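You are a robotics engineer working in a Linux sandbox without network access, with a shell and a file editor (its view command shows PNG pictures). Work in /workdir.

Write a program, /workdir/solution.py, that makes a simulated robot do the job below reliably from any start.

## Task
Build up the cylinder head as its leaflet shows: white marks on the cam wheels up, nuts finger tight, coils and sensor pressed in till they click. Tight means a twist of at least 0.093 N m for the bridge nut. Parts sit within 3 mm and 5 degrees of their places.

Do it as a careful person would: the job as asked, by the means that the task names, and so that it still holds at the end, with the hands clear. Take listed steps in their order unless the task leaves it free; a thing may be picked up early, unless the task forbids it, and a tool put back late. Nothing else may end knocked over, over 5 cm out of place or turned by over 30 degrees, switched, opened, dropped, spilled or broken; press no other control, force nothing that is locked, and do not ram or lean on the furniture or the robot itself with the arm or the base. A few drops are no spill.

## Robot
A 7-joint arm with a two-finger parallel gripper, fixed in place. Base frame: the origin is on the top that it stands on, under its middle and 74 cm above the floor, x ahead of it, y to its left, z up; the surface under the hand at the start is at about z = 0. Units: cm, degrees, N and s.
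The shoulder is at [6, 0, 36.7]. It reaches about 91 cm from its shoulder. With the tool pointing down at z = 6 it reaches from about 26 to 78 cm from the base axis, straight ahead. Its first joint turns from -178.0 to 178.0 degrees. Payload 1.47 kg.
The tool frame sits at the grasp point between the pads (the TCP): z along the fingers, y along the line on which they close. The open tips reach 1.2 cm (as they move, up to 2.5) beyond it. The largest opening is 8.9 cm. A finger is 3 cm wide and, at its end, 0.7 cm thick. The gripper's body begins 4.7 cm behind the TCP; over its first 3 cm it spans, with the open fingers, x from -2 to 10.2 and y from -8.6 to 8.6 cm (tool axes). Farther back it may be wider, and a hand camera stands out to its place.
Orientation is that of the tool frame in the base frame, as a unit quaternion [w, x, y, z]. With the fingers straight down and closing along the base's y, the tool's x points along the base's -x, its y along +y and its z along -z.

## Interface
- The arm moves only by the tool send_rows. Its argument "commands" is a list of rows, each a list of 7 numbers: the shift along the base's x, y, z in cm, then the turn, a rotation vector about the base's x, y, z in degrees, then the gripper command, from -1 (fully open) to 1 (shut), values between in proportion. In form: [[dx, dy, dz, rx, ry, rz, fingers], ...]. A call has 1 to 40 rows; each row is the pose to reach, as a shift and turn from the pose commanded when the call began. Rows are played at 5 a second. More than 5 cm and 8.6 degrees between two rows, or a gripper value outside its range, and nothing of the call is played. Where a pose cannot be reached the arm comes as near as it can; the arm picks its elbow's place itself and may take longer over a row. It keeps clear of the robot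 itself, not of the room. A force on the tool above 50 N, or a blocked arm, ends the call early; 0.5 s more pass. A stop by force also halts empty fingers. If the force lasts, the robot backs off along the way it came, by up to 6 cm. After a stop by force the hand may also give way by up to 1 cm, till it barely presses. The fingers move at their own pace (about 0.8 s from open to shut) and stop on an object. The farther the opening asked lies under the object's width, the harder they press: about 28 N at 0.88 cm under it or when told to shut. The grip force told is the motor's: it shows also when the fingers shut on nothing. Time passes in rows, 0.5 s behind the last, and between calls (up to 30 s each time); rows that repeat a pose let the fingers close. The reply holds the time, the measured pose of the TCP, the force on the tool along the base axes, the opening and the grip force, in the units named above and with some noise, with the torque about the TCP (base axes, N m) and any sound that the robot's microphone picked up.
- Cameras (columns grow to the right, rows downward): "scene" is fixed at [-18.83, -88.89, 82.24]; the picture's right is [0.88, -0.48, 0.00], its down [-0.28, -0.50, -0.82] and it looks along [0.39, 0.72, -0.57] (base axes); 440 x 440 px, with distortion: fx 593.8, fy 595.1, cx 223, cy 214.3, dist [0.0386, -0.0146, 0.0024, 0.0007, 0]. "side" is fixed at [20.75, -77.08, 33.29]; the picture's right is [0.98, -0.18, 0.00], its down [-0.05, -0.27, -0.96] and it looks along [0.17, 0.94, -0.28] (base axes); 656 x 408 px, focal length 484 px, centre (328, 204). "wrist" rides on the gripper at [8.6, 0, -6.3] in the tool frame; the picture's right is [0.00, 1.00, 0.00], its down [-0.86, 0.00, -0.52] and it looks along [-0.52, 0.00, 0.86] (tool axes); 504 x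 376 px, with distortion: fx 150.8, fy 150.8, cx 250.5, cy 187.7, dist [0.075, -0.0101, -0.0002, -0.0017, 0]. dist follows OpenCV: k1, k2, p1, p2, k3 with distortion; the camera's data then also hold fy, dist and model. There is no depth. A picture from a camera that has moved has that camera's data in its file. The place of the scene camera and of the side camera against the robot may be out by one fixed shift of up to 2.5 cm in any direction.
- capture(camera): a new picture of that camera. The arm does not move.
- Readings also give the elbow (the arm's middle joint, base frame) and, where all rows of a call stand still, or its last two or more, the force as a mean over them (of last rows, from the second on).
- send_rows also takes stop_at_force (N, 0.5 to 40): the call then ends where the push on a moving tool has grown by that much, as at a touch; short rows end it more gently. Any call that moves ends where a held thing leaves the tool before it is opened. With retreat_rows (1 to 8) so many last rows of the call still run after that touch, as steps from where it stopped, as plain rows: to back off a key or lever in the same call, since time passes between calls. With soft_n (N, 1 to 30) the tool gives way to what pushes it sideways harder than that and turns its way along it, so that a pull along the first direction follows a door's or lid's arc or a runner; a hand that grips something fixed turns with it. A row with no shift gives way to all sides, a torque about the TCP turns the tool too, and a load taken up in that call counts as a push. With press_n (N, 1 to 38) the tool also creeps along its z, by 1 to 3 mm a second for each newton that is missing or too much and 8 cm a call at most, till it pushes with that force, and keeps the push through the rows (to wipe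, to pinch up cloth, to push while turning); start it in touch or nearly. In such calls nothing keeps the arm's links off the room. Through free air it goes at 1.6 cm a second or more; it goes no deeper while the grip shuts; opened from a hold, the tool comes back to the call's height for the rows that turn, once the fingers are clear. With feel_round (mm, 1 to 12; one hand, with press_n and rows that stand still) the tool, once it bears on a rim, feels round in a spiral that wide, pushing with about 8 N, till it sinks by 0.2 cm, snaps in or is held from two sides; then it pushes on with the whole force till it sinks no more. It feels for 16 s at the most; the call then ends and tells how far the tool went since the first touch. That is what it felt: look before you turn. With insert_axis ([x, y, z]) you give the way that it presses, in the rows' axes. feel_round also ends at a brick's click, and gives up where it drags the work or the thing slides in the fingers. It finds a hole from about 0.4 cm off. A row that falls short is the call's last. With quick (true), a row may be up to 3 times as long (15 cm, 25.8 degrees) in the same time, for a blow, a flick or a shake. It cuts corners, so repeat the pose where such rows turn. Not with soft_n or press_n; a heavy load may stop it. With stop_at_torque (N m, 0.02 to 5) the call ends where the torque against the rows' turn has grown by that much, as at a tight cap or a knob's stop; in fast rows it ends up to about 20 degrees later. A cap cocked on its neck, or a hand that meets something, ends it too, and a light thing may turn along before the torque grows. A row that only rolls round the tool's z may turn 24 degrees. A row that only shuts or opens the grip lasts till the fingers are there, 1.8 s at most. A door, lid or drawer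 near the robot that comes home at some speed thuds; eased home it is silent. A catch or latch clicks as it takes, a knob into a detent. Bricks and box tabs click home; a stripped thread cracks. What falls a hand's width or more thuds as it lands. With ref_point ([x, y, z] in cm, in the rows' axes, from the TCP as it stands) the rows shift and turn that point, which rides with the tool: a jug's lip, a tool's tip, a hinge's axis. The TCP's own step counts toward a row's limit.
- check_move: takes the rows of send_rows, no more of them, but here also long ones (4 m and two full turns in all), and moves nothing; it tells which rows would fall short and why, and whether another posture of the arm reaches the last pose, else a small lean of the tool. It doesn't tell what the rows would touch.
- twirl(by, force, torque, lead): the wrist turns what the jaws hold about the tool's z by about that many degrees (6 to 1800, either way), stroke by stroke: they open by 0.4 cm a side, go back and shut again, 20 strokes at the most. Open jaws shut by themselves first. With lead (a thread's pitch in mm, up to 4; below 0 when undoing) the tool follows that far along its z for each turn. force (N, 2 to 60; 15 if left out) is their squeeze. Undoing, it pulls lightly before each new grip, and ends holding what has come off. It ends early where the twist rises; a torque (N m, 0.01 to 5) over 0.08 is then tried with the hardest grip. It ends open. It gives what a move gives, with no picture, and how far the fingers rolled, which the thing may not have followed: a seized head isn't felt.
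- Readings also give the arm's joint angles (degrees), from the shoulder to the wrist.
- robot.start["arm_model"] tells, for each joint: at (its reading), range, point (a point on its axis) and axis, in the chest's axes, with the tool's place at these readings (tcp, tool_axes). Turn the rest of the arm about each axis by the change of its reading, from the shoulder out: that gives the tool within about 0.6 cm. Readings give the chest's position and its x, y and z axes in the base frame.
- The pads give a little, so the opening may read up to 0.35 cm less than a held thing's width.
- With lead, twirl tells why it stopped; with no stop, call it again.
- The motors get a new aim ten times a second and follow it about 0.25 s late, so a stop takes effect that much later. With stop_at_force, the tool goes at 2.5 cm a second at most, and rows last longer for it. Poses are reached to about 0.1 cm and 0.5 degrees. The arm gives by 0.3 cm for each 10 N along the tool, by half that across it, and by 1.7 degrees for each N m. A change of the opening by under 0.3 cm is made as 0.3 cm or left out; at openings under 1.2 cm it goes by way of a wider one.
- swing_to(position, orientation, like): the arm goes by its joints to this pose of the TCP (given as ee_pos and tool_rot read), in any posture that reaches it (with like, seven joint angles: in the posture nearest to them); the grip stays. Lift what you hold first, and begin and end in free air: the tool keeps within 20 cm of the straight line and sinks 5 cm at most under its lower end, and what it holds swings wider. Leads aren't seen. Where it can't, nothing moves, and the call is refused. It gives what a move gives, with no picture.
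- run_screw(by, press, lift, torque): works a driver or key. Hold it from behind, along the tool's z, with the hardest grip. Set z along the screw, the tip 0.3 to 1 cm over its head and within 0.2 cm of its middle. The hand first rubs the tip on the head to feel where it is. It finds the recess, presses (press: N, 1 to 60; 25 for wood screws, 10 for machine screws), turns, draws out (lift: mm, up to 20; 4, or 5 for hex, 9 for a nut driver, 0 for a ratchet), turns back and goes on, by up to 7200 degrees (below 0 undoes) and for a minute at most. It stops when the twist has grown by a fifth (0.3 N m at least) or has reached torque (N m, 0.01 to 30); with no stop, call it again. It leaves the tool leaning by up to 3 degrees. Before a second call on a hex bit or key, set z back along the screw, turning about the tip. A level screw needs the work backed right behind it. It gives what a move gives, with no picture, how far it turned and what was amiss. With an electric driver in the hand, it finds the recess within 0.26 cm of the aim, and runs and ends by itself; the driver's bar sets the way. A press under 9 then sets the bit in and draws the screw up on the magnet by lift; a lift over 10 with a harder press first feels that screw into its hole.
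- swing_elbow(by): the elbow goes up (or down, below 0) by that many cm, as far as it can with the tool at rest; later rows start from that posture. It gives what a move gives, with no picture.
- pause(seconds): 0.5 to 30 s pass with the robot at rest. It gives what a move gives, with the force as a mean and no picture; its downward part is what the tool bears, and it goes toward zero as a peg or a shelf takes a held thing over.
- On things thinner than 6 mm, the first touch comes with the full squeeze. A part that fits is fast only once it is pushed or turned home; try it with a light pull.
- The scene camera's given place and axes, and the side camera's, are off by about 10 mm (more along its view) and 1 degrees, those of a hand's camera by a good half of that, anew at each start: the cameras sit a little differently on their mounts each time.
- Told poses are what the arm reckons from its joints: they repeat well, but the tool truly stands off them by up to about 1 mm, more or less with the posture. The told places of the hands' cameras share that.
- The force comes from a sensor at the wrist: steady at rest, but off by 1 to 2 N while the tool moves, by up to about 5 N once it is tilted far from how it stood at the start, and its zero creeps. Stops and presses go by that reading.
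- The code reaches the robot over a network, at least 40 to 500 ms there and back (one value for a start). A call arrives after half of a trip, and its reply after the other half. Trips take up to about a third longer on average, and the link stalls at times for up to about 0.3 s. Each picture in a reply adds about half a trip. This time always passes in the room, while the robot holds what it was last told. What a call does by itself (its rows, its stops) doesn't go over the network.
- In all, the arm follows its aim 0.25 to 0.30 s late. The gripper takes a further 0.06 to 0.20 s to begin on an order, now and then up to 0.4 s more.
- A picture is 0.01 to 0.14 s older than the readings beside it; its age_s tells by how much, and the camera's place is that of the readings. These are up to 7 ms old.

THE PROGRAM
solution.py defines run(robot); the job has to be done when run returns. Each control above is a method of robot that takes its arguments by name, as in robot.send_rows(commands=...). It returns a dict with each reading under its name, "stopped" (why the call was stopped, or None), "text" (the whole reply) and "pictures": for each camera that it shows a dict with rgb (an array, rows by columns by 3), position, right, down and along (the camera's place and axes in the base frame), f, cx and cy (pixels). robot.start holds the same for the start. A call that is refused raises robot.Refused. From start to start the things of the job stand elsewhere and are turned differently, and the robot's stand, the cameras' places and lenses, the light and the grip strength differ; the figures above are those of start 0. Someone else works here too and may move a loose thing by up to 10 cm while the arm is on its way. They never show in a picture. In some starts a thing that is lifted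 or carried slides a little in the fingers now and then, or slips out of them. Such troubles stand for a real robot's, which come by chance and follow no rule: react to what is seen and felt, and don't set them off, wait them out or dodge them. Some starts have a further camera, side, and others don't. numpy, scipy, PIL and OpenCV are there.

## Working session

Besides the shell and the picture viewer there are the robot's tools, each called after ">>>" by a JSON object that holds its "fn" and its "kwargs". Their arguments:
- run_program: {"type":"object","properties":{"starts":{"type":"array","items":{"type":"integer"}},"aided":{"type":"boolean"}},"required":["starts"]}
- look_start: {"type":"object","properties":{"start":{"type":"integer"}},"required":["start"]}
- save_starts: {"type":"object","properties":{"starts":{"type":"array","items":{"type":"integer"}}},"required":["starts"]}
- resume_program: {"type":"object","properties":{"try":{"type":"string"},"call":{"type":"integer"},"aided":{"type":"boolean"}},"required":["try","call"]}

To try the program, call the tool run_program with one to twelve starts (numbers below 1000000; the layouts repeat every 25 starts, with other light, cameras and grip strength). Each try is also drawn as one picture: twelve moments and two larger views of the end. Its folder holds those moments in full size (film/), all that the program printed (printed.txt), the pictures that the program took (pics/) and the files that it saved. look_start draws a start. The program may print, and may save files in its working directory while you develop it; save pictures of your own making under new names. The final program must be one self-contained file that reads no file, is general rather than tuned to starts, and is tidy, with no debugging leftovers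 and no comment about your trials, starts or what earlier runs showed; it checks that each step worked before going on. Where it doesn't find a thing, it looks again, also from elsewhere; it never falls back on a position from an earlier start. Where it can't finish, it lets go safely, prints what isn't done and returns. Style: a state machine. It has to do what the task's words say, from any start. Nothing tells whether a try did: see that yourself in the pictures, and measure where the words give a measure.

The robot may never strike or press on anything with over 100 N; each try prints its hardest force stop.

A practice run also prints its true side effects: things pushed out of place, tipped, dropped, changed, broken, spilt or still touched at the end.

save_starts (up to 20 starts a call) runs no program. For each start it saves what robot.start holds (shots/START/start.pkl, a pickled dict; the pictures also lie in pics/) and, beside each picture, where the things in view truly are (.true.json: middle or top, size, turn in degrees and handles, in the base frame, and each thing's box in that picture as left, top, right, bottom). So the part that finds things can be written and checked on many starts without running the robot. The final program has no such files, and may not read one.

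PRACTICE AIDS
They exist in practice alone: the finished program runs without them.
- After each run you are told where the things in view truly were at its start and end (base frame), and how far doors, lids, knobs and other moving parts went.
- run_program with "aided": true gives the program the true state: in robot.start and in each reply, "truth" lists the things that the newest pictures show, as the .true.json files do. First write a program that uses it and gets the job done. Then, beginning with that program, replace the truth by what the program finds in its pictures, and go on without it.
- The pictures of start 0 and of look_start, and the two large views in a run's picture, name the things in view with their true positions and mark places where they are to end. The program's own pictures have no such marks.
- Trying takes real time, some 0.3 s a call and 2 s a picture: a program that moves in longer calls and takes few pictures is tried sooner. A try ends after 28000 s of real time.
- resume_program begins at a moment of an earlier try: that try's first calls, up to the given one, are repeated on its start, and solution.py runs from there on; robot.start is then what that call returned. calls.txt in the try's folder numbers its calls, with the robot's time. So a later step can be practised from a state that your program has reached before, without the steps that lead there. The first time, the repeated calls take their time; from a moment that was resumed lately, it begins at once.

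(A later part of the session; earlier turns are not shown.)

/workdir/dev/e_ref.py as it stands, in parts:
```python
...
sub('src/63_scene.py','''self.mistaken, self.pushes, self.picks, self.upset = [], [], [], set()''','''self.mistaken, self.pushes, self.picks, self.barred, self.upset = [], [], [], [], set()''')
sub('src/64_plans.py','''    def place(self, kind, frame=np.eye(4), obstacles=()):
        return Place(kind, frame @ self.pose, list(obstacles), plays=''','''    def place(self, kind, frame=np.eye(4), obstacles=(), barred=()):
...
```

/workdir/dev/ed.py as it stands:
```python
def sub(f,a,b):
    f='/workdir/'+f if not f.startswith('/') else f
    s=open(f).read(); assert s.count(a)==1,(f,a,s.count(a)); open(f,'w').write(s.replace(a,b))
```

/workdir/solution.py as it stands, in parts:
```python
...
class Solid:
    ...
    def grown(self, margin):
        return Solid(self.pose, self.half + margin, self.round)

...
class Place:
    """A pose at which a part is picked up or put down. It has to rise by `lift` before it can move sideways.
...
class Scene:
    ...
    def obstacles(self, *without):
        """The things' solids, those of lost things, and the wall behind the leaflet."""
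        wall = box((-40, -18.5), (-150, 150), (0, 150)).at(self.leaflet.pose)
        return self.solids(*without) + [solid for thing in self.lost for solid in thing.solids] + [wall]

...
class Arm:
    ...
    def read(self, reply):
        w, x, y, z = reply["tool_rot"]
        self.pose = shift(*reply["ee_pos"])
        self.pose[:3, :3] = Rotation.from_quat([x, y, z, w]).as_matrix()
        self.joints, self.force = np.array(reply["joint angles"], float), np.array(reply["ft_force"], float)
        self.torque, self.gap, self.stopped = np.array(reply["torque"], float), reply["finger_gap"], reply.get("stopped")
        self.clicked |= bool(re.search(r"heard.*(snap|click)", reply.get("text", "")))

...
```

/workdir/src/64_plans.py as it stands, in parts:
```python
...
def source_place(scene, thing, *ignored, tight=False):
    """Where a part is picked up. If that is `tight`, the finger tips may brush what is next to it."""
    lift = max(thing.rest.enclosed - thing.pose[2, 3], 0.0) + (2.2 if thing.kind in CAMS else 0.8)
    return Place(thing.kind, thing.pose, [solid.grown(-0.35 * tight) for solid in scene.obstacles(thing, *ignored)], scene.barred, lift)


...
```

```bash
cd /workdir && cat src/80_job.py
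```

```text
# ---------------------------------------------------------------------------------------------------------
# The job
# ---------------------------------------------------------------------------------------------------------

MARK_AIM, MARK_LIMIT = 1.5, 4.5
SETBACKS_PER_SEAT, PRESSES = 20, 2
MISFITS_TO_REGRIP, MISFITS_TO_DISTRUST = 3, 5  # after so many, a part is gripped anew, or its pose in the fingers is doubted
SEARCH_ROUNDS = ((18, 5), (32, 8), (200, 14))
OBLIQUE = unit(ring(1.0, 1.0, 4))
POKES = apply(turn(Z, -90.0), np.r_[ring(0.15, 0, 6), ring(0.28, 0, 9)])  # where a tappet that meets the bore's rim is tried next


class State(Enum):
    SURVEY = auto()      # find the head and everything else, and measure the camera's mounting
    CHOOSE = auto()      # decide on the next step
    SEARCH = auto()      # look for things that are not where they were
    EXAMINE = auto()     # see which way up a part lies that was found again
    PUSH = auto()        # push a part out to where it can be gripped
    PICK = auto()        # grip a part and lift it
    CARRY = auto()       # take it over its seat or over a free spot
    SET_DOWN = auto()    # put it on the bench to grip it anew
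    INSERT = auto()      # lower it into its seat
    START_NUT = auto()   # turn a nut till its thread has taken
    TIGHTEN = auto()     # run it down and tighten it
    PRESS = auto()       # press a part home
    CHECK = auto()       # see that the part sits as it should
    READ_MARKS = auto()  # see that the white marks are up; work on the head can roll the camshafts
    TURN_CAM = auto()    # turn a camshaft by its wheel
    RECOVER = auto()     # get clear after a setback
    FINISH = auto()      # clear the hand and report
    DONE = auto()


@dataclass
class Quest:
    """A search for a kind of thing round a spot. Its area widens with each round, and it keeps its views.

    A part that was lost `over_seat` may have dropped into it. `misses` are finds that a close look did not bear out.
    """
    kind: Kind
    spot: np.ndarray
    rounds: int = 0
    over_seat: bool = False
    misses: int = 0
    area: Area = None
    views: list = field(default_factory=list)


class Job:
    def __init__(self, robot):
        self.arm, self.scene = Arm(robot), None
        self.seat = self.plan = self.way = self.grip = self.quest = self.fault = None
        self.angles = {}
        self.setbacks = self.misfits = self.presses = self.turns = 0
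        self.unchecked = self.regripping = False

    def run(self, state=State.SURVEY):
        """Whatever goes wrong in a state, the arm gets clear, and the job goes on from there or ends safely."""
        while state is not State.DONE:
            log_state(self, state)
            try:
                state = getattr(self, state.name.lower())()
            except Exception as setback:
                print(f"{state.name.lower()}: {setback}")
                log_trouble(setback)
                self.setbacks += 1
                state = State.RECOVER if self.setbacks <= SETBACKS_PER_SEAT else State.FINISH

    def fail(self, fault):
        self.fault = fault
        return State.FINISH

    # ----- getting about -----

    def arrive(self, lane, tool, load=NO_LOAD):
        """Swings to the top of a lane; tells whether the arm can go down it to the tool pose."""
        arm, obstacles = self.arm, self.scene.swing_obstacles(7.5 if len(load) else 11.0)
        over_bench = len(load) and arm.swing(lane.joints, obstacles, load, self.scene.area)
        arrived = (over_bench or arm.swing(lane.joints, obstacles, load)) and arm.reaches([*lane.stops[::-1], tool])
        self.scene.barred += [tool] * (not arrived)
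        return arrived

    def arrive_at_one(self, visits):
        """Swings over the first of the visits that the arm can make, and returns that one, or None."""
        return next((visit for visit in itertools.islice(visits, 4) if self.arrive(visit.lane, visit.tool)), None)

    # ----- looking round -----

    def look_from(self, stops, obstacles):
        return [self.arm.look() for joints in tour(self.arm.joints, stops) if self.arm.swing(joints, obstacles)]

    def look_over(self, area, known, most):
        """New views of an area of the bench, chosen to add most to the known ones."""
        blockers, points = STAND + self.scene.solids(*self.scene.loose), area.spots(3.5) + 1.5 * Z
        points = points[(clearance(points[:, None], 0.0, blockers) > 0) & (length(points - SHOULDER * X) < 88)]
        azimuth, radius = product(np.arange(-135.0, 136, 15), [30.0, 42, 54, 64])
        places = apply(turn(Z, azimuth) @ shift(radius, 0, 22), 0 * X) + SHOULDER * X
        places = places[length(places[:, None, :2] - points[:, :2]).min(1, initial=np.inf) < 16]
        obstacles = self.scene.swing_obstacles(15.0)
        choices = viewpoints(places, np.arange(0, 360, 60), obstacles)
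        return self.look_from(covering_postures(choices, points, blockers, known, most), obstacles)

    def look_at_head(self):
        obstacles, stops = self.scene.swing_obstacles(14.5), []
        for yaw, side, height in zip(np.arange(0.0, 360, 45), [6, 6, -6, -6] * 2, [18.5, 24] * 4):
            places = apply(shift(*self.scene.head.pose[:3, 3]) @ turn(Z, yaw), lattice([-5, -9, -1], [side, 0, -side], height))
            stops += list(viewpoints(places, [yaw], obstacles)[:1])
        return self.look_from(stops, obstacles)

    def close_views(self, thing, focus, directions, nearest):
        """Takes, one by one, close views of a point of a thing from those of the directions that can be had."""
        arm = self.arm
        arm.set_fingers(FULL_GAP)
        for direction in directions:
            visit = self.arrive_at_one(close_viewpoints(self.scene, thing, focus, direction, nearest))
            if visit:
                arm.descend(*visit.lane.stops[-2::-1], visit.tool)
                view = arm.look()
                arm.retreat()
                yield view

    def survey(self):
        arm, unknown = self.arm, [layer(28.0)]
        arm.go(moved(arm.pose, max(35 - arm.pose[2, 3], 0) * Z))
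        azimuths = np.arange(-105.0, 106, 30) + 10 * (self.setbacks % 3)
        tools = moved(turn(Z, azimuths) @ shift(43, 0, 34) @ turn(Z, -90.0 + 60 * self.setbacks) @ POINTING_DOWN, SHOULDER * X)
        joints, costs = best_postures(tools, unknown)
        views = self.look_from(sorted(joints[np.isfinite(costs)], key=lambda q: q[0] + q[2]), unknown)
        arm.camera.balance(views)
        evidence = Evidence(views, list(STAND))
        area = bench_area(evidence)
        leaflets = find(LEAFLET, evidence, area)
        evidence.cover([solid for leaflet in leaflets for solid in leaflet.solids])
        heads = find(HEAD, evidence, area)
        if not heads or not leaflets:
            raise Setback("the head or its leaflet was not found")
        scene = self.scene = Scene(heads[0], leaflets[0], area)
        views += self.look_at_head()
        blockers = STAND + scene.leaflet.solids
        scene.head = (find(HEAD, Evidence(views, list(blockers)), Area([scene.head.middle], 12)) or heads)[0]
        share = calibrate(scene.head, views, blockers)
        log("head", share, scene.head.pose[:2, 3], heading(scene.head.pose[:3, 0]), arm.camera.correction[:3, 3], turn_between(np.eye(4), arm.camera.correction))
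        if share < 0.45:
            self.scene = None
            raise Setback("the head could not be measured")
        fit_resting(scene.leaflet, views, STAND + scene.head.solids)
        scene.area = bench_area(Evidence(views, STAND + scene.solids()))
        views += self.look_over(scene.area, views, 10)
        scene.find_missing(views, scene.area)
        log_scene(self, views)
        return State.CHOOSE

    def search(self):
        scene, quest, spots = self.scene, self.quest, self.scene.area.spots(2.0)
        radius, count = SEARCH_ROUNDS[min(quest.rounds, len(SEARCH_ROUNDS) - 1)]
        near = spots[length((spots - quest.spot)[:, :2]) < radius]
        quest.area = Area(near, 1.0) if len(near) > 30 else scene.area
        if quest.rounds >= len(SEARCH_ROUNDS):
            self.setbacks += 4
            scene.reconsider(quest.views, quest.kind)
        self.arm.set_fingers(FULL_GAP)
        views = self.look_over(quest.area, quest.views, count)
        quest.rounds, quest.views = quest.rounds + 1, quest.views[-count:] + views
        for thing in dict.fromkeys(scene.gone(views) + scene.shifted(views, quest.area)):
            log("  gone", thing.kind.name, thing.middle)
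            scene.lose(thing)
        self.note_finds(quest.kind)
        log_scene(self, quest.views)
        return State.CHOOSE if self.setbacks <= SETBACKS_PER_SEAT else State.FINISH

    def note_finds(self, sought):
        """Takes up what the quest's views show of the missing things; parts still need a close look."""
        found = self.scene.find_missing(self.quest.views, self.quest.area, sought)
        self.scene.unsure += [thing for thing in found if thing.kind in SECTIONS]

    def examine(self):
        """Looks at the part from above, and then along and across the way that it seems to lie."""
        scene, quest = self.scene, self.quest
        thing, far = scene.unsure.pop(), quest.views
        kind, solids, nearest, upset = thing.kind, scene.solids(thing), 8.0 + thing.kind.size, thing.kind in scene.upset
        views = list(self.close_views(thing, thing.middle, [Z], nearest))
        anchor = Area([apply(thing.pose, kind.marks[0].points[0])], 2.0)
        seen = find(kind, Evidence(views + far, STAND + solids), anchor, 1, scene.perches(kind)) or [thing]
        seen = as_it_lies(seen[0], views or far, solids, upset)
        log("  first", angle_between(seen.pose[:3, 2], Z), seen.score, seen.middle - thing.middle)
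        views += self.close_views(thing, seen.middle, OBLIQUE @ level_frame(seen)[:3, :3].T, nearest)
        views += far * (len(views) < 2)
        seen = as_it_lies(seen, views, solids, upset)
        log_examined(self, thing, seen, views)
        scene.loose.remove(thing)
        colours = Evidence(views, STAND + solids).bears_out(seen)
        if seen.score * max(colours, 0.33) > 0.2 and has_room(seen, STAND + solids):
            scene.loose.append(replace(seen, examined=True))
            return State.CHOOSE
        scene.mistaken.append(thing)
        quest.misses += 1
        if quest.misses % 2:
            self.note_finds(kind)
        if not scene.unsure:
            quest.views, quest.rounds = [], min(quest.misses // 2, len(SEARCH_ROUNDS) - 1)
        raise Setback(f"no {kind.name} is where one seemed to be")

    def look_for(self, thing, reason):
        """Has a loose thing looked for anew."""
        self.scene.lose(thing)
        self.quest = Quest(thing.kind, thing.middle)
        raise Setback(f"the {thing.kind.name} {reason}")

    def confirm(self, thing, views):
        """Measures a part that is about to be touched. Unless it was just examined, it has to be in sight and match well."""
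        solids = STAND + self.scene.solids(thing)
        log_before = thing.middle
        edges = fit_resting(thing, views, solids, settled=True)
        if edges is None and thing.examined:
            return
        edges, colours = edges or 0.0, Evidence(views, solids).bears_out(thing)
        log("  confirm", edges, colours, thing.middle, thing.middle - log_before, log_truth(self, thing))
        if edges < 0.22 or not thing.examined and (colours < 0.4 or edges < (0.5 if thing.kind in (TAPPET, NUT) else 0.3)):
            self.look_for(thing, "is not where it was")

    def locate_head(self, views):
        """The head's pose as the views show it round the seat, or as it was if they do not tell."""
        scene, head = self.scene, self.scene.assembly()
        held = placed(self.seat.kind.solids, views[-1].tool @ inverse(self.grip.tool)) if self.grip else []
        blockers = STAND + scene.solids(scene.head, *scene.fitted.values()) + held
        edges = fit_edges(head, views, [0.25, 0.25, 0.2, 0, 0, 0.3], shift(*(head.pose @ self.seat.pose)[:3, 3]), blockers)
        log("  head", edges, (head.pose @ self.seat.pose - scene.head.pose @ self.seat.pose)[:3, 3], log_truth(self, scene.head))
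        return head.pose if (edges or 0.0) > 0.3 else scene.head.pose

    # ----- deciding -----

    def choose(self):
        scene, quest = self.scene, self.quest
        self.seat = next((seat for seat in SEATS if seat not in scene.fitted), None)
        if self.seat is None:
            return State.FINISH
        if scene.unsure:
            return State.EXAMINE
        if quest and quest.over_seat and scene.missing(quest.kind) and max(quest.rounds, quest.misses) >= len(SEARCH_ROUNDS):
            self.quest = None
            self.count_as_fitted()
            return State.CHECK
        if quest and (not quest.rounds or scene.missing(quest.kind) and quest.rounds < len(SEARCH_ROUNDS)):
            return State.SEARCH
        if not scene.parts(self.seat.kind):
            if not quest or quest.kind is not self.seat.kind:
                self.quest = Quest(self.seat.kind, scene.head.middle, len(SEARCH_ROUNDS) - 1)
            return State.SEARCH
        clearing = self.seat.kind is INLET_CAM and self.setbacks < SETBACKS_PER_SEAT / 2 and clearing_step(scene)
        self.quest, self.plan = None, clearing or plan_for(scene, self.seat, self.regripping)
        if self.plan is None:
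            self.setbacks += 4
            scene.barred.clear()
            self.look_for(scene.parts(self.seat.kind)[0], "cannot be taken to its seat")
        log_plan(self)
        return State.PICK if isinstance(self.plan, Transfer) else State.PUSH

    # ----- taking parts -----

    def approach(self, thing, lane, tool):
        """Goes down the lane to just short of a part, and returns the tool pose that suits where it is seen to be."""
        held_as, views = inverse(thing.pose) @ tool, [self.arm.look()]
        self.confirm(thing, views)
        for other in self.scene.gone(views) if not self.setbacks else ():
            if length(other.middle - thing.middle) < 16 + other.kind.size:
                self.quest = Quest(other.kind, other.middle)
                raise Setback(f"the {other.kind.name} seems to have been moved")
        tool, planned = thing.pose @ held_as, tool
        if not is_near(tool, planned):
            raise Setback(f"the {thing.kind.name} lies differently")
        self.arm.descend(*lane.stops[-2::-1], moved(tool, 3.0 * unit(lane.stops[0][:3, 3] - planned[:3, 3])))
        views.append(self.arm.look())
        self.confirm(thing, views)
        return thing.pose @ held_as

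    def push(self):
        arm, push, visit = self.arm, self.plan, self.plan.visit
        self.scene.pushes.append(push)
        arm.set_fingers(0.0)
        if not self.arrive(visit.lane, visit.tool):
            raise Setback(f"the {push.thing.kind.name} is out of reach")
        tool = self.approach(push.thing, visit.lane, visit.tool)
< truncated lines 285-347 >
...rom what was planned."""
        error = inverse(self.plan.grip.tool) @ self.grip.tool
        return length(error[:3, 3]) > 0.45 or length(turn_between(np.eye(4), error)) > 5

    def carry(self):
        arm, plan, thing = self.arm, self.plan, self.plan.thing
        self.look_at_grip()
        if self.has_slid():
            plan.grip = replace(self.grip, fits=can_fit(thing.kind, self.grip.tool))
        for _ in range(6):
            if not plan.end.way(plan.grip) or not plan.stage and (not plan.grip.fits or self.misfits >= MISFITS_TO_REGRIP):
                thing.pose = arm.pose @ inverse(self.grip.tool)
                detour = staged_transfer(self.scene, thing, None, [plan.grip], None)
                if detour is None:
                    break
                plan.end, plan.stage = detour.end, detour.stage
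            self.way = plan.end.way(plan.grip)
            if self.arrive(self.way.loaded, self.way.tool, load_of(thing.kind, self.grip)):
                return State.SET_DOWN if plan.stage else State.INSERT
            plan.end.reject(plan.grip)
        raise Setback(f"no place was found for the {thing.kind.name}")

    # ----- putting parts down and in -----

    def let_go(self):
        """Opens the fingers, and keeps the empty hand's lane as the way back."""
        arm, self.grip = self.arm, None
        off = (arm.pose[:3, 3] - self.way.tool[:3, 3]) * [1, 1, 0]
        arm.trail = [moved(stop, off) for stop in self.way.empty.stops[::-1]]
        arm.set_fingers(self.way.opening)

    def count_as_fitted(self):
        self.scene.fitted[self.seat] = Thing(self.seat.kind, self.scene.head.pose @ self.seat.pose)
        self.unchecked, self.presses, self.turns = True, 0, 0

    def leave_in_seat(self):
        self.count_as_fitted()
        self.let_go()
        self.arm.retreat()

    def lower_by_feel(self, *stops):
        """Lowers the hand through the stops and on down, till it or what it holds touches."""
        self.arm.trail.append(self.arm.pose)
        self.arm.feel(*stops, moved(stops[-1], -stops[-1][2, 3] * Z), force=3, step=0.15)

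    def lower_to_stage(self):
        arm, way, stage = self.arm, self.way, self.plan.stage
        arm.descend(*[moved(stop, 1.0 * Z) for stop in way.loaded.stops[-2::-1]])
        self.look_at_grip()
        goal = way.part @ self.grip.tool
        goal = moved(goal, max((0.1 if stage.height else -0.3) - hand_room(goal, way.opening, [BENCH]), 0) * Z)
        arm.align(moved(goal, 1.2 * Z))
        if arm.feel(moved(goal, (0.0 if stage.height else -0.6) * Z), force=3, step=0.12) and arm.pose[2, 3] > goal[2, 3] + 0.9:
            raise Setback("the spot for setting the part down is taken")
        log("  down", arm.pose[:3, 3] - goal[:3, 3], arm.stopped)

    def set_down(self):
        arm, way, stage, kind = self.arm, self.way, self.plan.stage, self.plan.thing.kind
        thing, distrusted = Thing(kind, moved(way.part, -stage.height * Z), stage.rest), self.misfits >= MISFITS_TO_DISTRUST
        try:
            if distrusted:
                self.lower_by_feel(*way.loaded.stops[::-1])
            else:
                self.lower_to_stage()
        except Setback:
            self.scene.lost.append(thing)
            self.plan.end.ways[self.plan.grip], self.misfits = None, self.misfits + 2
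            raise
        self.scene.loose.append(thing)
        if distrusted or stage is not stages_of(kind)[0]:
            self.scene.lose(thing)
            self.scene.upset.add(kind)
            self.quest = Quest(kind, thing.middle)
        self.setbacks, self.regripping = self.setbacks + 1, True
        if stage.on_edge:
            self.grip = None
            arm.set_fingers(arm.gap + SNUG)
            arm.go(moved(arm.pose, 0.1 * Z - 2.0 * unit(arm.pose[:3, 2] * [1, 1, 0])), step=0.15)
        self.let_go()
        arm.retreat()
        return State.CHOOSE

    def insert(self):
        arm, way, seat = self.arm, self.way, self.seat
        views = [self.look_at_grip()]
        if not self.has_slid():
            arm.descend(*way.loaded.stops[-2::-1])
            views.append(self.look_at_grip())
        self.misfits += 1
        if self.has_slid() or self.misfits > MISFITS_TO_DISTRUST:
            raise Setback(f"the {seat.kind.name} slid in the fingers")
        goal = self.locate_head(views) @ inverse(self.scene.head.pose) @ way.part @ self.grip.tool
        arm.align(moved(goal, (seat.entry - seat.release + 0.5) * Z))

        idle, (force, step) = arm.force[2], (4, 0.07) if seat.kind is NUT else (9, 0.1)
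        highest = 0.85 if seat.clicks else 0.45  # a part that stops above this has met a rim

        def height():
            return arm.pose[2, 3] - goal[2, 3]

        def lower():
            depth = height() + (0.0 if seat.kind is TAPPET else 0.9)
            return arm.feel(moved(arm.pose, -depth * Z), force=force, step=step) or arm.force[2] > idle + 2.5

        touched = lower()
        log("  lowered", touched, height(), arm.force, arm.gap)
        for offset in POKES if seat.kind is TAPPET else ():
            if height() > highest and self.holds():
                arm.go(moved(arm.pose, 0.3 * Z))
                arm.align(moved(goal, offset + height() * Z))
                lower()
                log("  poked", offset, height(), arm.force)
        if height() > highest and self.holds() and seat.kind not in (TAPPET, NUT):
            arm.stand(6, press_n=5, insert_axis=[0, 0, -1], feel_round=5)
            log("  felt round", height(), arm.pose[:2, 3] - goal[:2, 3], arm.force, arm.stopped)
            touched = height() < highest or lower()
            log("  lowered", touched, height(), arm.force, arm.gap)
        arm.trail.append(moved(arm.pose, 2.0 * Z))
        if height() > highest or not self.holds() or not touched and seat.kind is not TAPPET:
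            raise Setback(f"the {seat.kind.name} did not go in")
        if seat.kind is NUT:
            return State.START_NUT
        self.leave_in_seat()
        return State.PRESS if seat.clicks and not arm.clicked else State.CHECK

    def nut_axis(self):
        return apply(self.arm.pose @ inverse(self.grip.tool), 0 * X)

    def start_nut(self):
        """Turns the nut back a little and then on, under a light push, till a light pull no longer lifts it."""
        arm, touching = self.arm, self.arm.pose
        low, high = turning_room(touching, arm.joints, self.nut_axis(), NUT_OPENING, self.scene.obstacles())
        for offset in np.r_[[0 * X], ring(0.2, 0, 4)]:
            start = moved(touching, offset)
            if offset.any():
                arm.align(moved(start, 0.5 * Z))
                arm.feel(moved(start, -0.5 * Z), force=3, step=0.12)
            for angle in (max(min(-25, high - 60), low), 60.0):
                arm.sweep(circled(arm.pose, self.nut_axis(), np.linspace(0, angle, 9)), press_n=3, insert_axis=[0, 0, -1])
            arm.go(moved(arm.pose, 0.1 * Z))
            log_before = arm.pose[2, 3]
            taken = arm.feel(moved(arm.pose, 0.5 * Z), force=3, step=0.08)
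            log("  thread", taken, log_before - touching[2, 3], arm.pose[2, 3] - touching[2, 3], arm.force, arm.gap)
            if not self.holds():
                break
            if taken:
                arm.go(moved(arm.pose, -0.1 * Z))
                return State.TIGHTEN
        raise Setback("the nut's thread did not take")

    def tighten(self):
        strokes, self.fault = Strokes(self.arm, self.nut_axis(), self.scene.obstacles()), "a nut is not tight"
        log("  room", strokes.low, strokes.high, self.arm.joints)
        try:
            if strokes.tighten():
                self.fault = None
            self.arm.set_fingers(NUT_OPENING)
            strokes.go(0.0)
        finally:
            self.leave_in_seat()
        return State.CHECK

    @contextmanager
    def holding(self, thing, play):
        """Grips a fitted part for a while; before and after, the fingers stand open by `play` more than its width."""
        arm, opening = self.arm, SEATED_SECTIONS[thing.kind].width + play
        arm.set_fingers(opening)
        visit = self.arrive_at_one(holds_in_seat(self.scene, thing, opening))
        if not visit:
            raise Setback(f"the {thing.kind.name} is out of reach")
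        arm.descend(*visit.lane.stops[-2::-1], visit.tool)
        arm.align(visit.tool)
        try:
            arm.set_fingers(0.0)
            log("  holding", arm.gap, arm.force, angle_between(visit.tool[:3, 2], -Z))
            yield
        finally:
            arm.set_fingers(opening)
        arm.retreat()

    def press(self):
        """A part that snaps in is pushed by the pads, which cushion the snap; by the tips only if the pads slide on it."""
        arm, seat, thing = self.arm, self.seat, self.scene.fitted[self.seat]
        self.presses += 1
        if seat.clicks and self.presses <= PRESSES:
            with self.holding(thing, WIDE):
                arm.press(47)
            return State.CHECK
        top = thing.middle + (thing.kind.middle[2] + seat.release + 0.4) * Z
        arm.set_fingers(0.0)
        touch = self.arrive_at_one(touches(self.scene, thing, top[None], -0.6 * Z, tool_turns(() if seat.clicks else LEANS)))
        if not touch:
            raise Setback(f"the {thing.kind.name} is out of reach")
        arm.descend(*touch.lane.stops[-2::-1], moved(touch.tool, 1.5 * Z))
        if arm.feel(moved(touch.tool, -1.5 * Z), force=3, step=0.1):
            log("  top", arm.pose[2, 3] - touch.tool[2, 3], arm.force)
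            arm.press(47 if seat.clicks else 10)
        arm.retreat()
        return State.CHECK

    # ----- checking -----

    def seen_in_seat(self, views):
        """The newly fitted part as the views show it, scored by its edges, and how far it stands above its seat."""
        thing, frame = self.scene.fitted[self.seat], self.locate_head(views) @ self.seat.pose
        seen, roll = Thing(thing.kind, frame, Rest(frame, (0.2, 1, 1), STUDS[0, 2])), 10 * (thing.kind in CAMS)
        seen.score = fit_edges(seen, views, [0.08 + roll / 50, 0.08, 0.7, roll, 0, 0], frame, STAND + self.scene.solids(thing)) or 0.0
        log("  check", len(views), seen.score, (inverse(frame) @ seen.pose)[:3, 3], turn_between(np.eye(4), inverse(frame) @ seen.pose)[0], log_truth(self, thing))
        return seen, seen.pose[2, 3] - frame[2, 3]

    def check(self):
        scene, seat, thing = self.scene, self.seat, self.scene.fitted[self.seat]
        seen, height = self.seen_in_seat([self.arm.look()])
        if seen.score < 0.6 or abs(height) > 0.3 or self.fault:
            top = thing.middle + 0.8 * thing.kind.middle[2] * Z
            views = self.close_views(thing, top, OBLIQUE @ scene.head.pose[:3, :3].T, 8.0 + min(thing.kind.size, 6))
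            views = list(itertools.islice(views, 2))
            seen, height = self.seen_in_seat(views) if views else (seen, height)
            log_views(self, "check", views)
        if seen.score < 0.3:
            del scene.fitted[seat]
            scene.upset.add(thing.kind)
            self.unchecked, self.fault, self.quest = False, None, Quest(thing.kind, thing.middle)
            raise Setback(f"the {thing.kind.name} is not in its seat")
        if self.fault:
            return State.FINISH
        home = self.arm.clicked and height < 0.9 if seat.clicks else height < 0.3
        if not home and self.presses < PRESSES * (1 + seat.clicks) and thing.kind not in (NUT, *CAMS):
            return State.PRESS
        if not home and (seat.clicks or height > 0.55):
            return self.fail(f"a {thing.kind.name} is not home")
        return State.READ_MARKS

    def read_marks(self):
        scene, self.angles = self.scene, {}
        cams = [thing for thing in scene.fitted.values() if thing.kind in CAMS]
        if cams:
            focus = np.mean([apply(cam.pose, [-12.2, 0, 1.0]) for cam in cams], 0)
            directions = unit(lattice([-1, -0.5], [0, -0.5, 0.5], 1.2)) @ scene.head.pose[:3, :3].T
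            for view in self.close_views(cams[0], focus, directions, 13.0):
                angles = {cam: mark_angle(cam, view, STAND + scene.solids(cam)) for cam in cams}
                self.angles = {cam: angle for cam, angle in angles.items() if angle is not None} | self.angles
                if len(self.angles) == len(cams):
                    break
        worst = max(map(abs, self.angles.values()), default=0.0)
        if worst > MARK_AIM and self.turns < (20 if worst > MARK_LIMIT else 4):
            return State.TURN_CAM
        if worst > MARK_LIMIT:
            return self.fail("a white mark is not up")
        self.setbacks, self.regripping, self.unchecked = 0, False, False
        return State.CHOOSE

    def turn_cam(self):
        arm, cam = self.arm, max(self.angles, key=lambda cam: abs(self.angles[cam]))
        self.turns += 1
        with self.holding(cam, NARROW):
            angle = mark_angle(cam, arm.look(), STAND + self.scene.solids(cam))
            angle = np.clip(self.angles[cam] if angle is None else angle, -12, 12)
            arm.go(cam.pose @ turn(X, -angle) @ inverse(cam.pose) @ arm.pose)
            arm.rest()
        return State.READ_MARKS

    # ----- getting clear -----

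    def recover(self):
        arm, scene = self.arm, self.scene
        if self.grip:
            arm.rest(1.0)
            if not self.holds():
                kind, spot = self.plan.thing.kind, arm.pose[:3, 3]
                near = length(spot[:2] - (scene.head.pose @ self.seat.pose)[:2, 3]) < 3 + kind.size
                scene.upset.add(kind)
                self.grip, self.quest = None, Quest(kind, spot, over_seat=near and kind is self.seat.kind and kind is not NUT)
        arm.retreat()
        if scene is None:
            return State.SURVEY
        if self.grip:
            return State.CARRY
        higher = moved(arm.pose, max(HOVER_HEIGHT + 3 - arm.pose[2, 3], 0) * Z)
        if hand_room(along([arm.pose, higher], 1.2), arm.gap, scene.obstacles()).min() > 0 and arm.reaches([higher]):
            arm.go(higher)
        return State.CHECK if self.unchecked else State.CHOOSE

    def finish(self):
        arm = self.arm
        with suppress(Exception):
            arm.retreat()
            if self.grip:
                self.misfits = np.inf
                self.carry()
                self.set_down()
        with suppress(Exception):
            if self.grip:
                self.lower_by_feel(arm.pose)
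                arm.set_fingers(self.grip.width + WIDE)
            arm.retreat()
            arm.go(moved(arm.pose, max(30 - arm.pose[2, 3], 0) * Z))
        left = [seat.kind.name for seat in SEATS if not self.scene or seat not in self.scene.fitted]
        undone = [self.fault] * bool(self.fault) + ["not fitted: " + ", ".join(left)] * bool(left)
        print("Not done: " + "; ".join(undone) if undone else "The cylinder head is built up.")
        return State.DONE


def run(robot):
    Job(robot).run()
```

```bash
cd /workdir/dev && python3 - <<'EOF'
from ed import sub
sub('src/64_plans.py', '''    return Place(thing.kind, thing.pose, [solid.grown(-0.35 * tight) for solid in scene.obstacles(thing, *ignored)], scene.barred, lift)
''', '''    obstacles = [solid.grown(-0.35 * tight) for solid in scene.obstacles(thing, *ignored)]
    return Place(thing.kind, thing.pose, obstacles, scene.barred, lift)
''')
EOF
cd /workdir && ./build.sh && python3 dev/strip.py /workdir/solution.py && awk 'length>134' solution.py | wc -l && wc -l solution.py && python3 -m pyflakes solution.py; grep -n 'log\b\|log_' solution.py | head; cat dev/x_res.py; sed -n 280,350p src/80_job.py; grep -n "barred" -r src
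```

```text
2980 solution.py
2945 lines; longest 134
0
2945 solution.py

RESUME='/workdir/runs/045_start219/state1111.pkl'
_choose=Job.choose
def _stop(s): return State.FINISH if SEATS[10] in s.scene.fitted else _choose(s)
Job.choose=_stop
        self.scene.pushes.append(push)
        arm.set_fingers(0.0)
        if not self.arrive(visit.lane, visit.tool):
            raise Setback(f"the {push.thing.kind.name} is out of reach")
        tool = self.approach(push.thing, visit.lane, visit.tool)
        arm.trail.append(arm.pose)
        if arm.get_to(tool):
            tool = arm.pose
            arm.trail.append(tool)
            if not push.by_top:
                arm.feel(moved(tool, push.stroke), force=9, step=0.25)
            elif arm.feel(moved(tool, -1.4 * Z), force=3, step=0.1):
                arm.trail.append(moved(tool, push.stroke * [1, 1, 0]))
                arm.stand(4, press_n=4, insert_axis=[0, 0, -1])
                arm.line(moved(arm.pose, push.stroke * [1, 1, 0]), step=0.3, press_n=4, insert_axis=[0, 0, -1])
        log("  pushed", arm.pose[:3, 3] - tool[:3, 3], arm.force, arm.stopped)
        self.look_for(push.thing, "was pushed out, to be gripped")

    def pick(self):
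        arm, plan, thing = self.arm, self.plan, self.plan.thing
        self.scene.picks.append(thing.middle)
        while True:
            way = plan.start.way(plan.grip)
            if way is None:
                raise Setback(f"the {thing.kind.name} is out of reach")
            arm.set_fingers(way.opening)
            if self.arrive(way.empty, way.tool):
                break
            plan.start.reject(plan.grip)
        tool = self.approach(thing, way.empty, way.tool)
        tool = moved(tool, max(0.1 - hand_room(tool, way.opening, [BENCH]), 0) * Z)
        arm.align(moved(tool, 2.0 * unit(way.empty.stops[0][:3, 3] - way.tool[:3, 3])))
        if not arm.get_to(tool):
            plan.grip.cost += 0.5
            self.look_for(thing, "has something in the fingers' way")
        arm.set_fingers(0.0)
        log("  shut", arm.gap, plan.grip.width, arm.pose[:3, 3] - tool[:3, 3], arm.force)
        if abs(arm.gap + 0.05 - plan.grip.width) > 0.4:
            arm.set_fingers(way.opening)
            plan.grip.cost += 0.5
            self.look_for(thing, "was not gripped as planned")
        self.scene.loose.remove(thing)
        self.scene.mistaken.clear()
        view, held = arm.look(), Thing(thing.kind, thing.pose @ inverse(plan.start.pose) @ way.part)
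        self.grip = replace(plan.grip, tool=inverse(pose_as_gripped(held, view, STAND + self.scene.solids())) @ view.tool)
        log_hand(self, view, "ref")
        self.misfits, arm.clicked, carried_by = 0, False, arm.pose[:3, 3] - way.tool[:3, 3]
        arm.trail = [moved(stop, carried_by * [1, 1, 0]) for stop in way.loaded.stops[::-1]]
        arm.retreat()
        return State.CARRY

    def holds(self):
        return self.arm.gap > 0.7

    def look_at_grip(self):
        """Brings the held part's pose in the fingers up to date, and returns the view that shows it."""
        view, kind = self.arm.look(), self.plan.thing.kind
        if not self.holds():
            raise Setback(f"the {kind.name} slipped out")
        log_hand(self, view, "now")
        held = seen_in_fingers(Thing(kind, view.tool @ inverse(self.grip.tool)), view)
        self.grip = replace(self.grip, tool=inverse(held.pose) @ view.tool)
        if abs(self.arm.gap - self.grip.width) > 0.8 or held.score < 0.2:
            self.misfits = max(self.misfits, MISFITS_TO_DISTRUST)
        return view

    def has_slid(self):
        """Whether the held part sits too differently from what was planned."""
        error = inverse(self.plan.grip.tool) @ self.grip.tool
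        return length(error[:3, 3]) > 0.45 or length(turn_between(np.eye(4), error)) > 5

src/70_arm.py:152:        barred = []
src/70_arm.py:154:            path = swing_path(self.joints, goal, self.gap, load, obstacles, bench, barred)
src/70_arm.py:164:                barred += [np.array([self.joints, end])] * (longest < 65)
src/80_job.py:82:        self.scene.barred += [tool] * (not arrived)
src/80_job.py:255:            scene.barred.clear()
src/62_grips.py:172:    Tool poses near the `barred` ones are not used.
src/62_grips.py:175:    def __init__(self, kind, pose, obstacles, barred=(), lift=0.7, screwed=False, plays=(WIDE, NARROW)):
src/62_grips.py:176:        self.kind, self.pose, self.obstacles, self.barred, self.lift, self.screwed = kind, pose, obstacles, barred, lift, screwed
src/62_grips.py:204:        parts = np.array([part for part in self.choices(grip) if not any(is_near(part @ grip.tool, tool) for tool in self.barred)])
src/64_plans.py:22:    def place(self, kind, frame=np.eye(4), obstacles=(), barred=()):
src/64_plans.py:23:        return Place(kind, frame @ self.pose, list(obstacles), barred, plays=(SNUG, SNUG) if self.on_edge else (WIDE, NARROW))
src/64_plans.py:51:    return Place(thing.kind, thing.pose, obstacles, scene.barred, lift)
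src/64_plans.py:55:    return Place(seat.kind, moved(scene.head.pose @ seat.pose, seat.release * Z), scene.obstacles(thing), scene.barred,
src/64_plans.py:112:    start = Place(kind, pose, obstacles, scene.barred)
src/64_plans.py:119:                cost = min(cost, best_grip(start, stage.place(kind, frame, obstacles, scene.barred), suited, min(cost, limit))[1])
src/64_plans.py:136:                place = stage.place(kind, frame, obstacles, scene.barred)
src/60_paths.py:139:def swing_path(start, goal, gap, load, obstacles, bench=None, barred=()):
src/60_paths.py:140:    """A chain of postures to the goal with room between each two, or None. `barred` are swings that are ruled out.
src/60_paths.py:145:        return (all(joint_distance(np.array([a, b]), swing).max() > 3 for swing in barred)
src/63_scene.py:13:    `barred` are tool poses that the arm could not get to.
src/63_scene.py:19:        self.mistaken, self.pushes, self.picks, self.barred, self.upset = [], [], [], [], set()
python3.13: No module named pyflakes
```

```bash
cd /workdir && cp -r src src_051 && cp solution.py final_051.py && python3 -c "import ast;ast.parse(open('solution.py').read())" && grep -n "open(\|pickle\|RESUME\|truth" solution.py | head
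```

```text
(no output)
```

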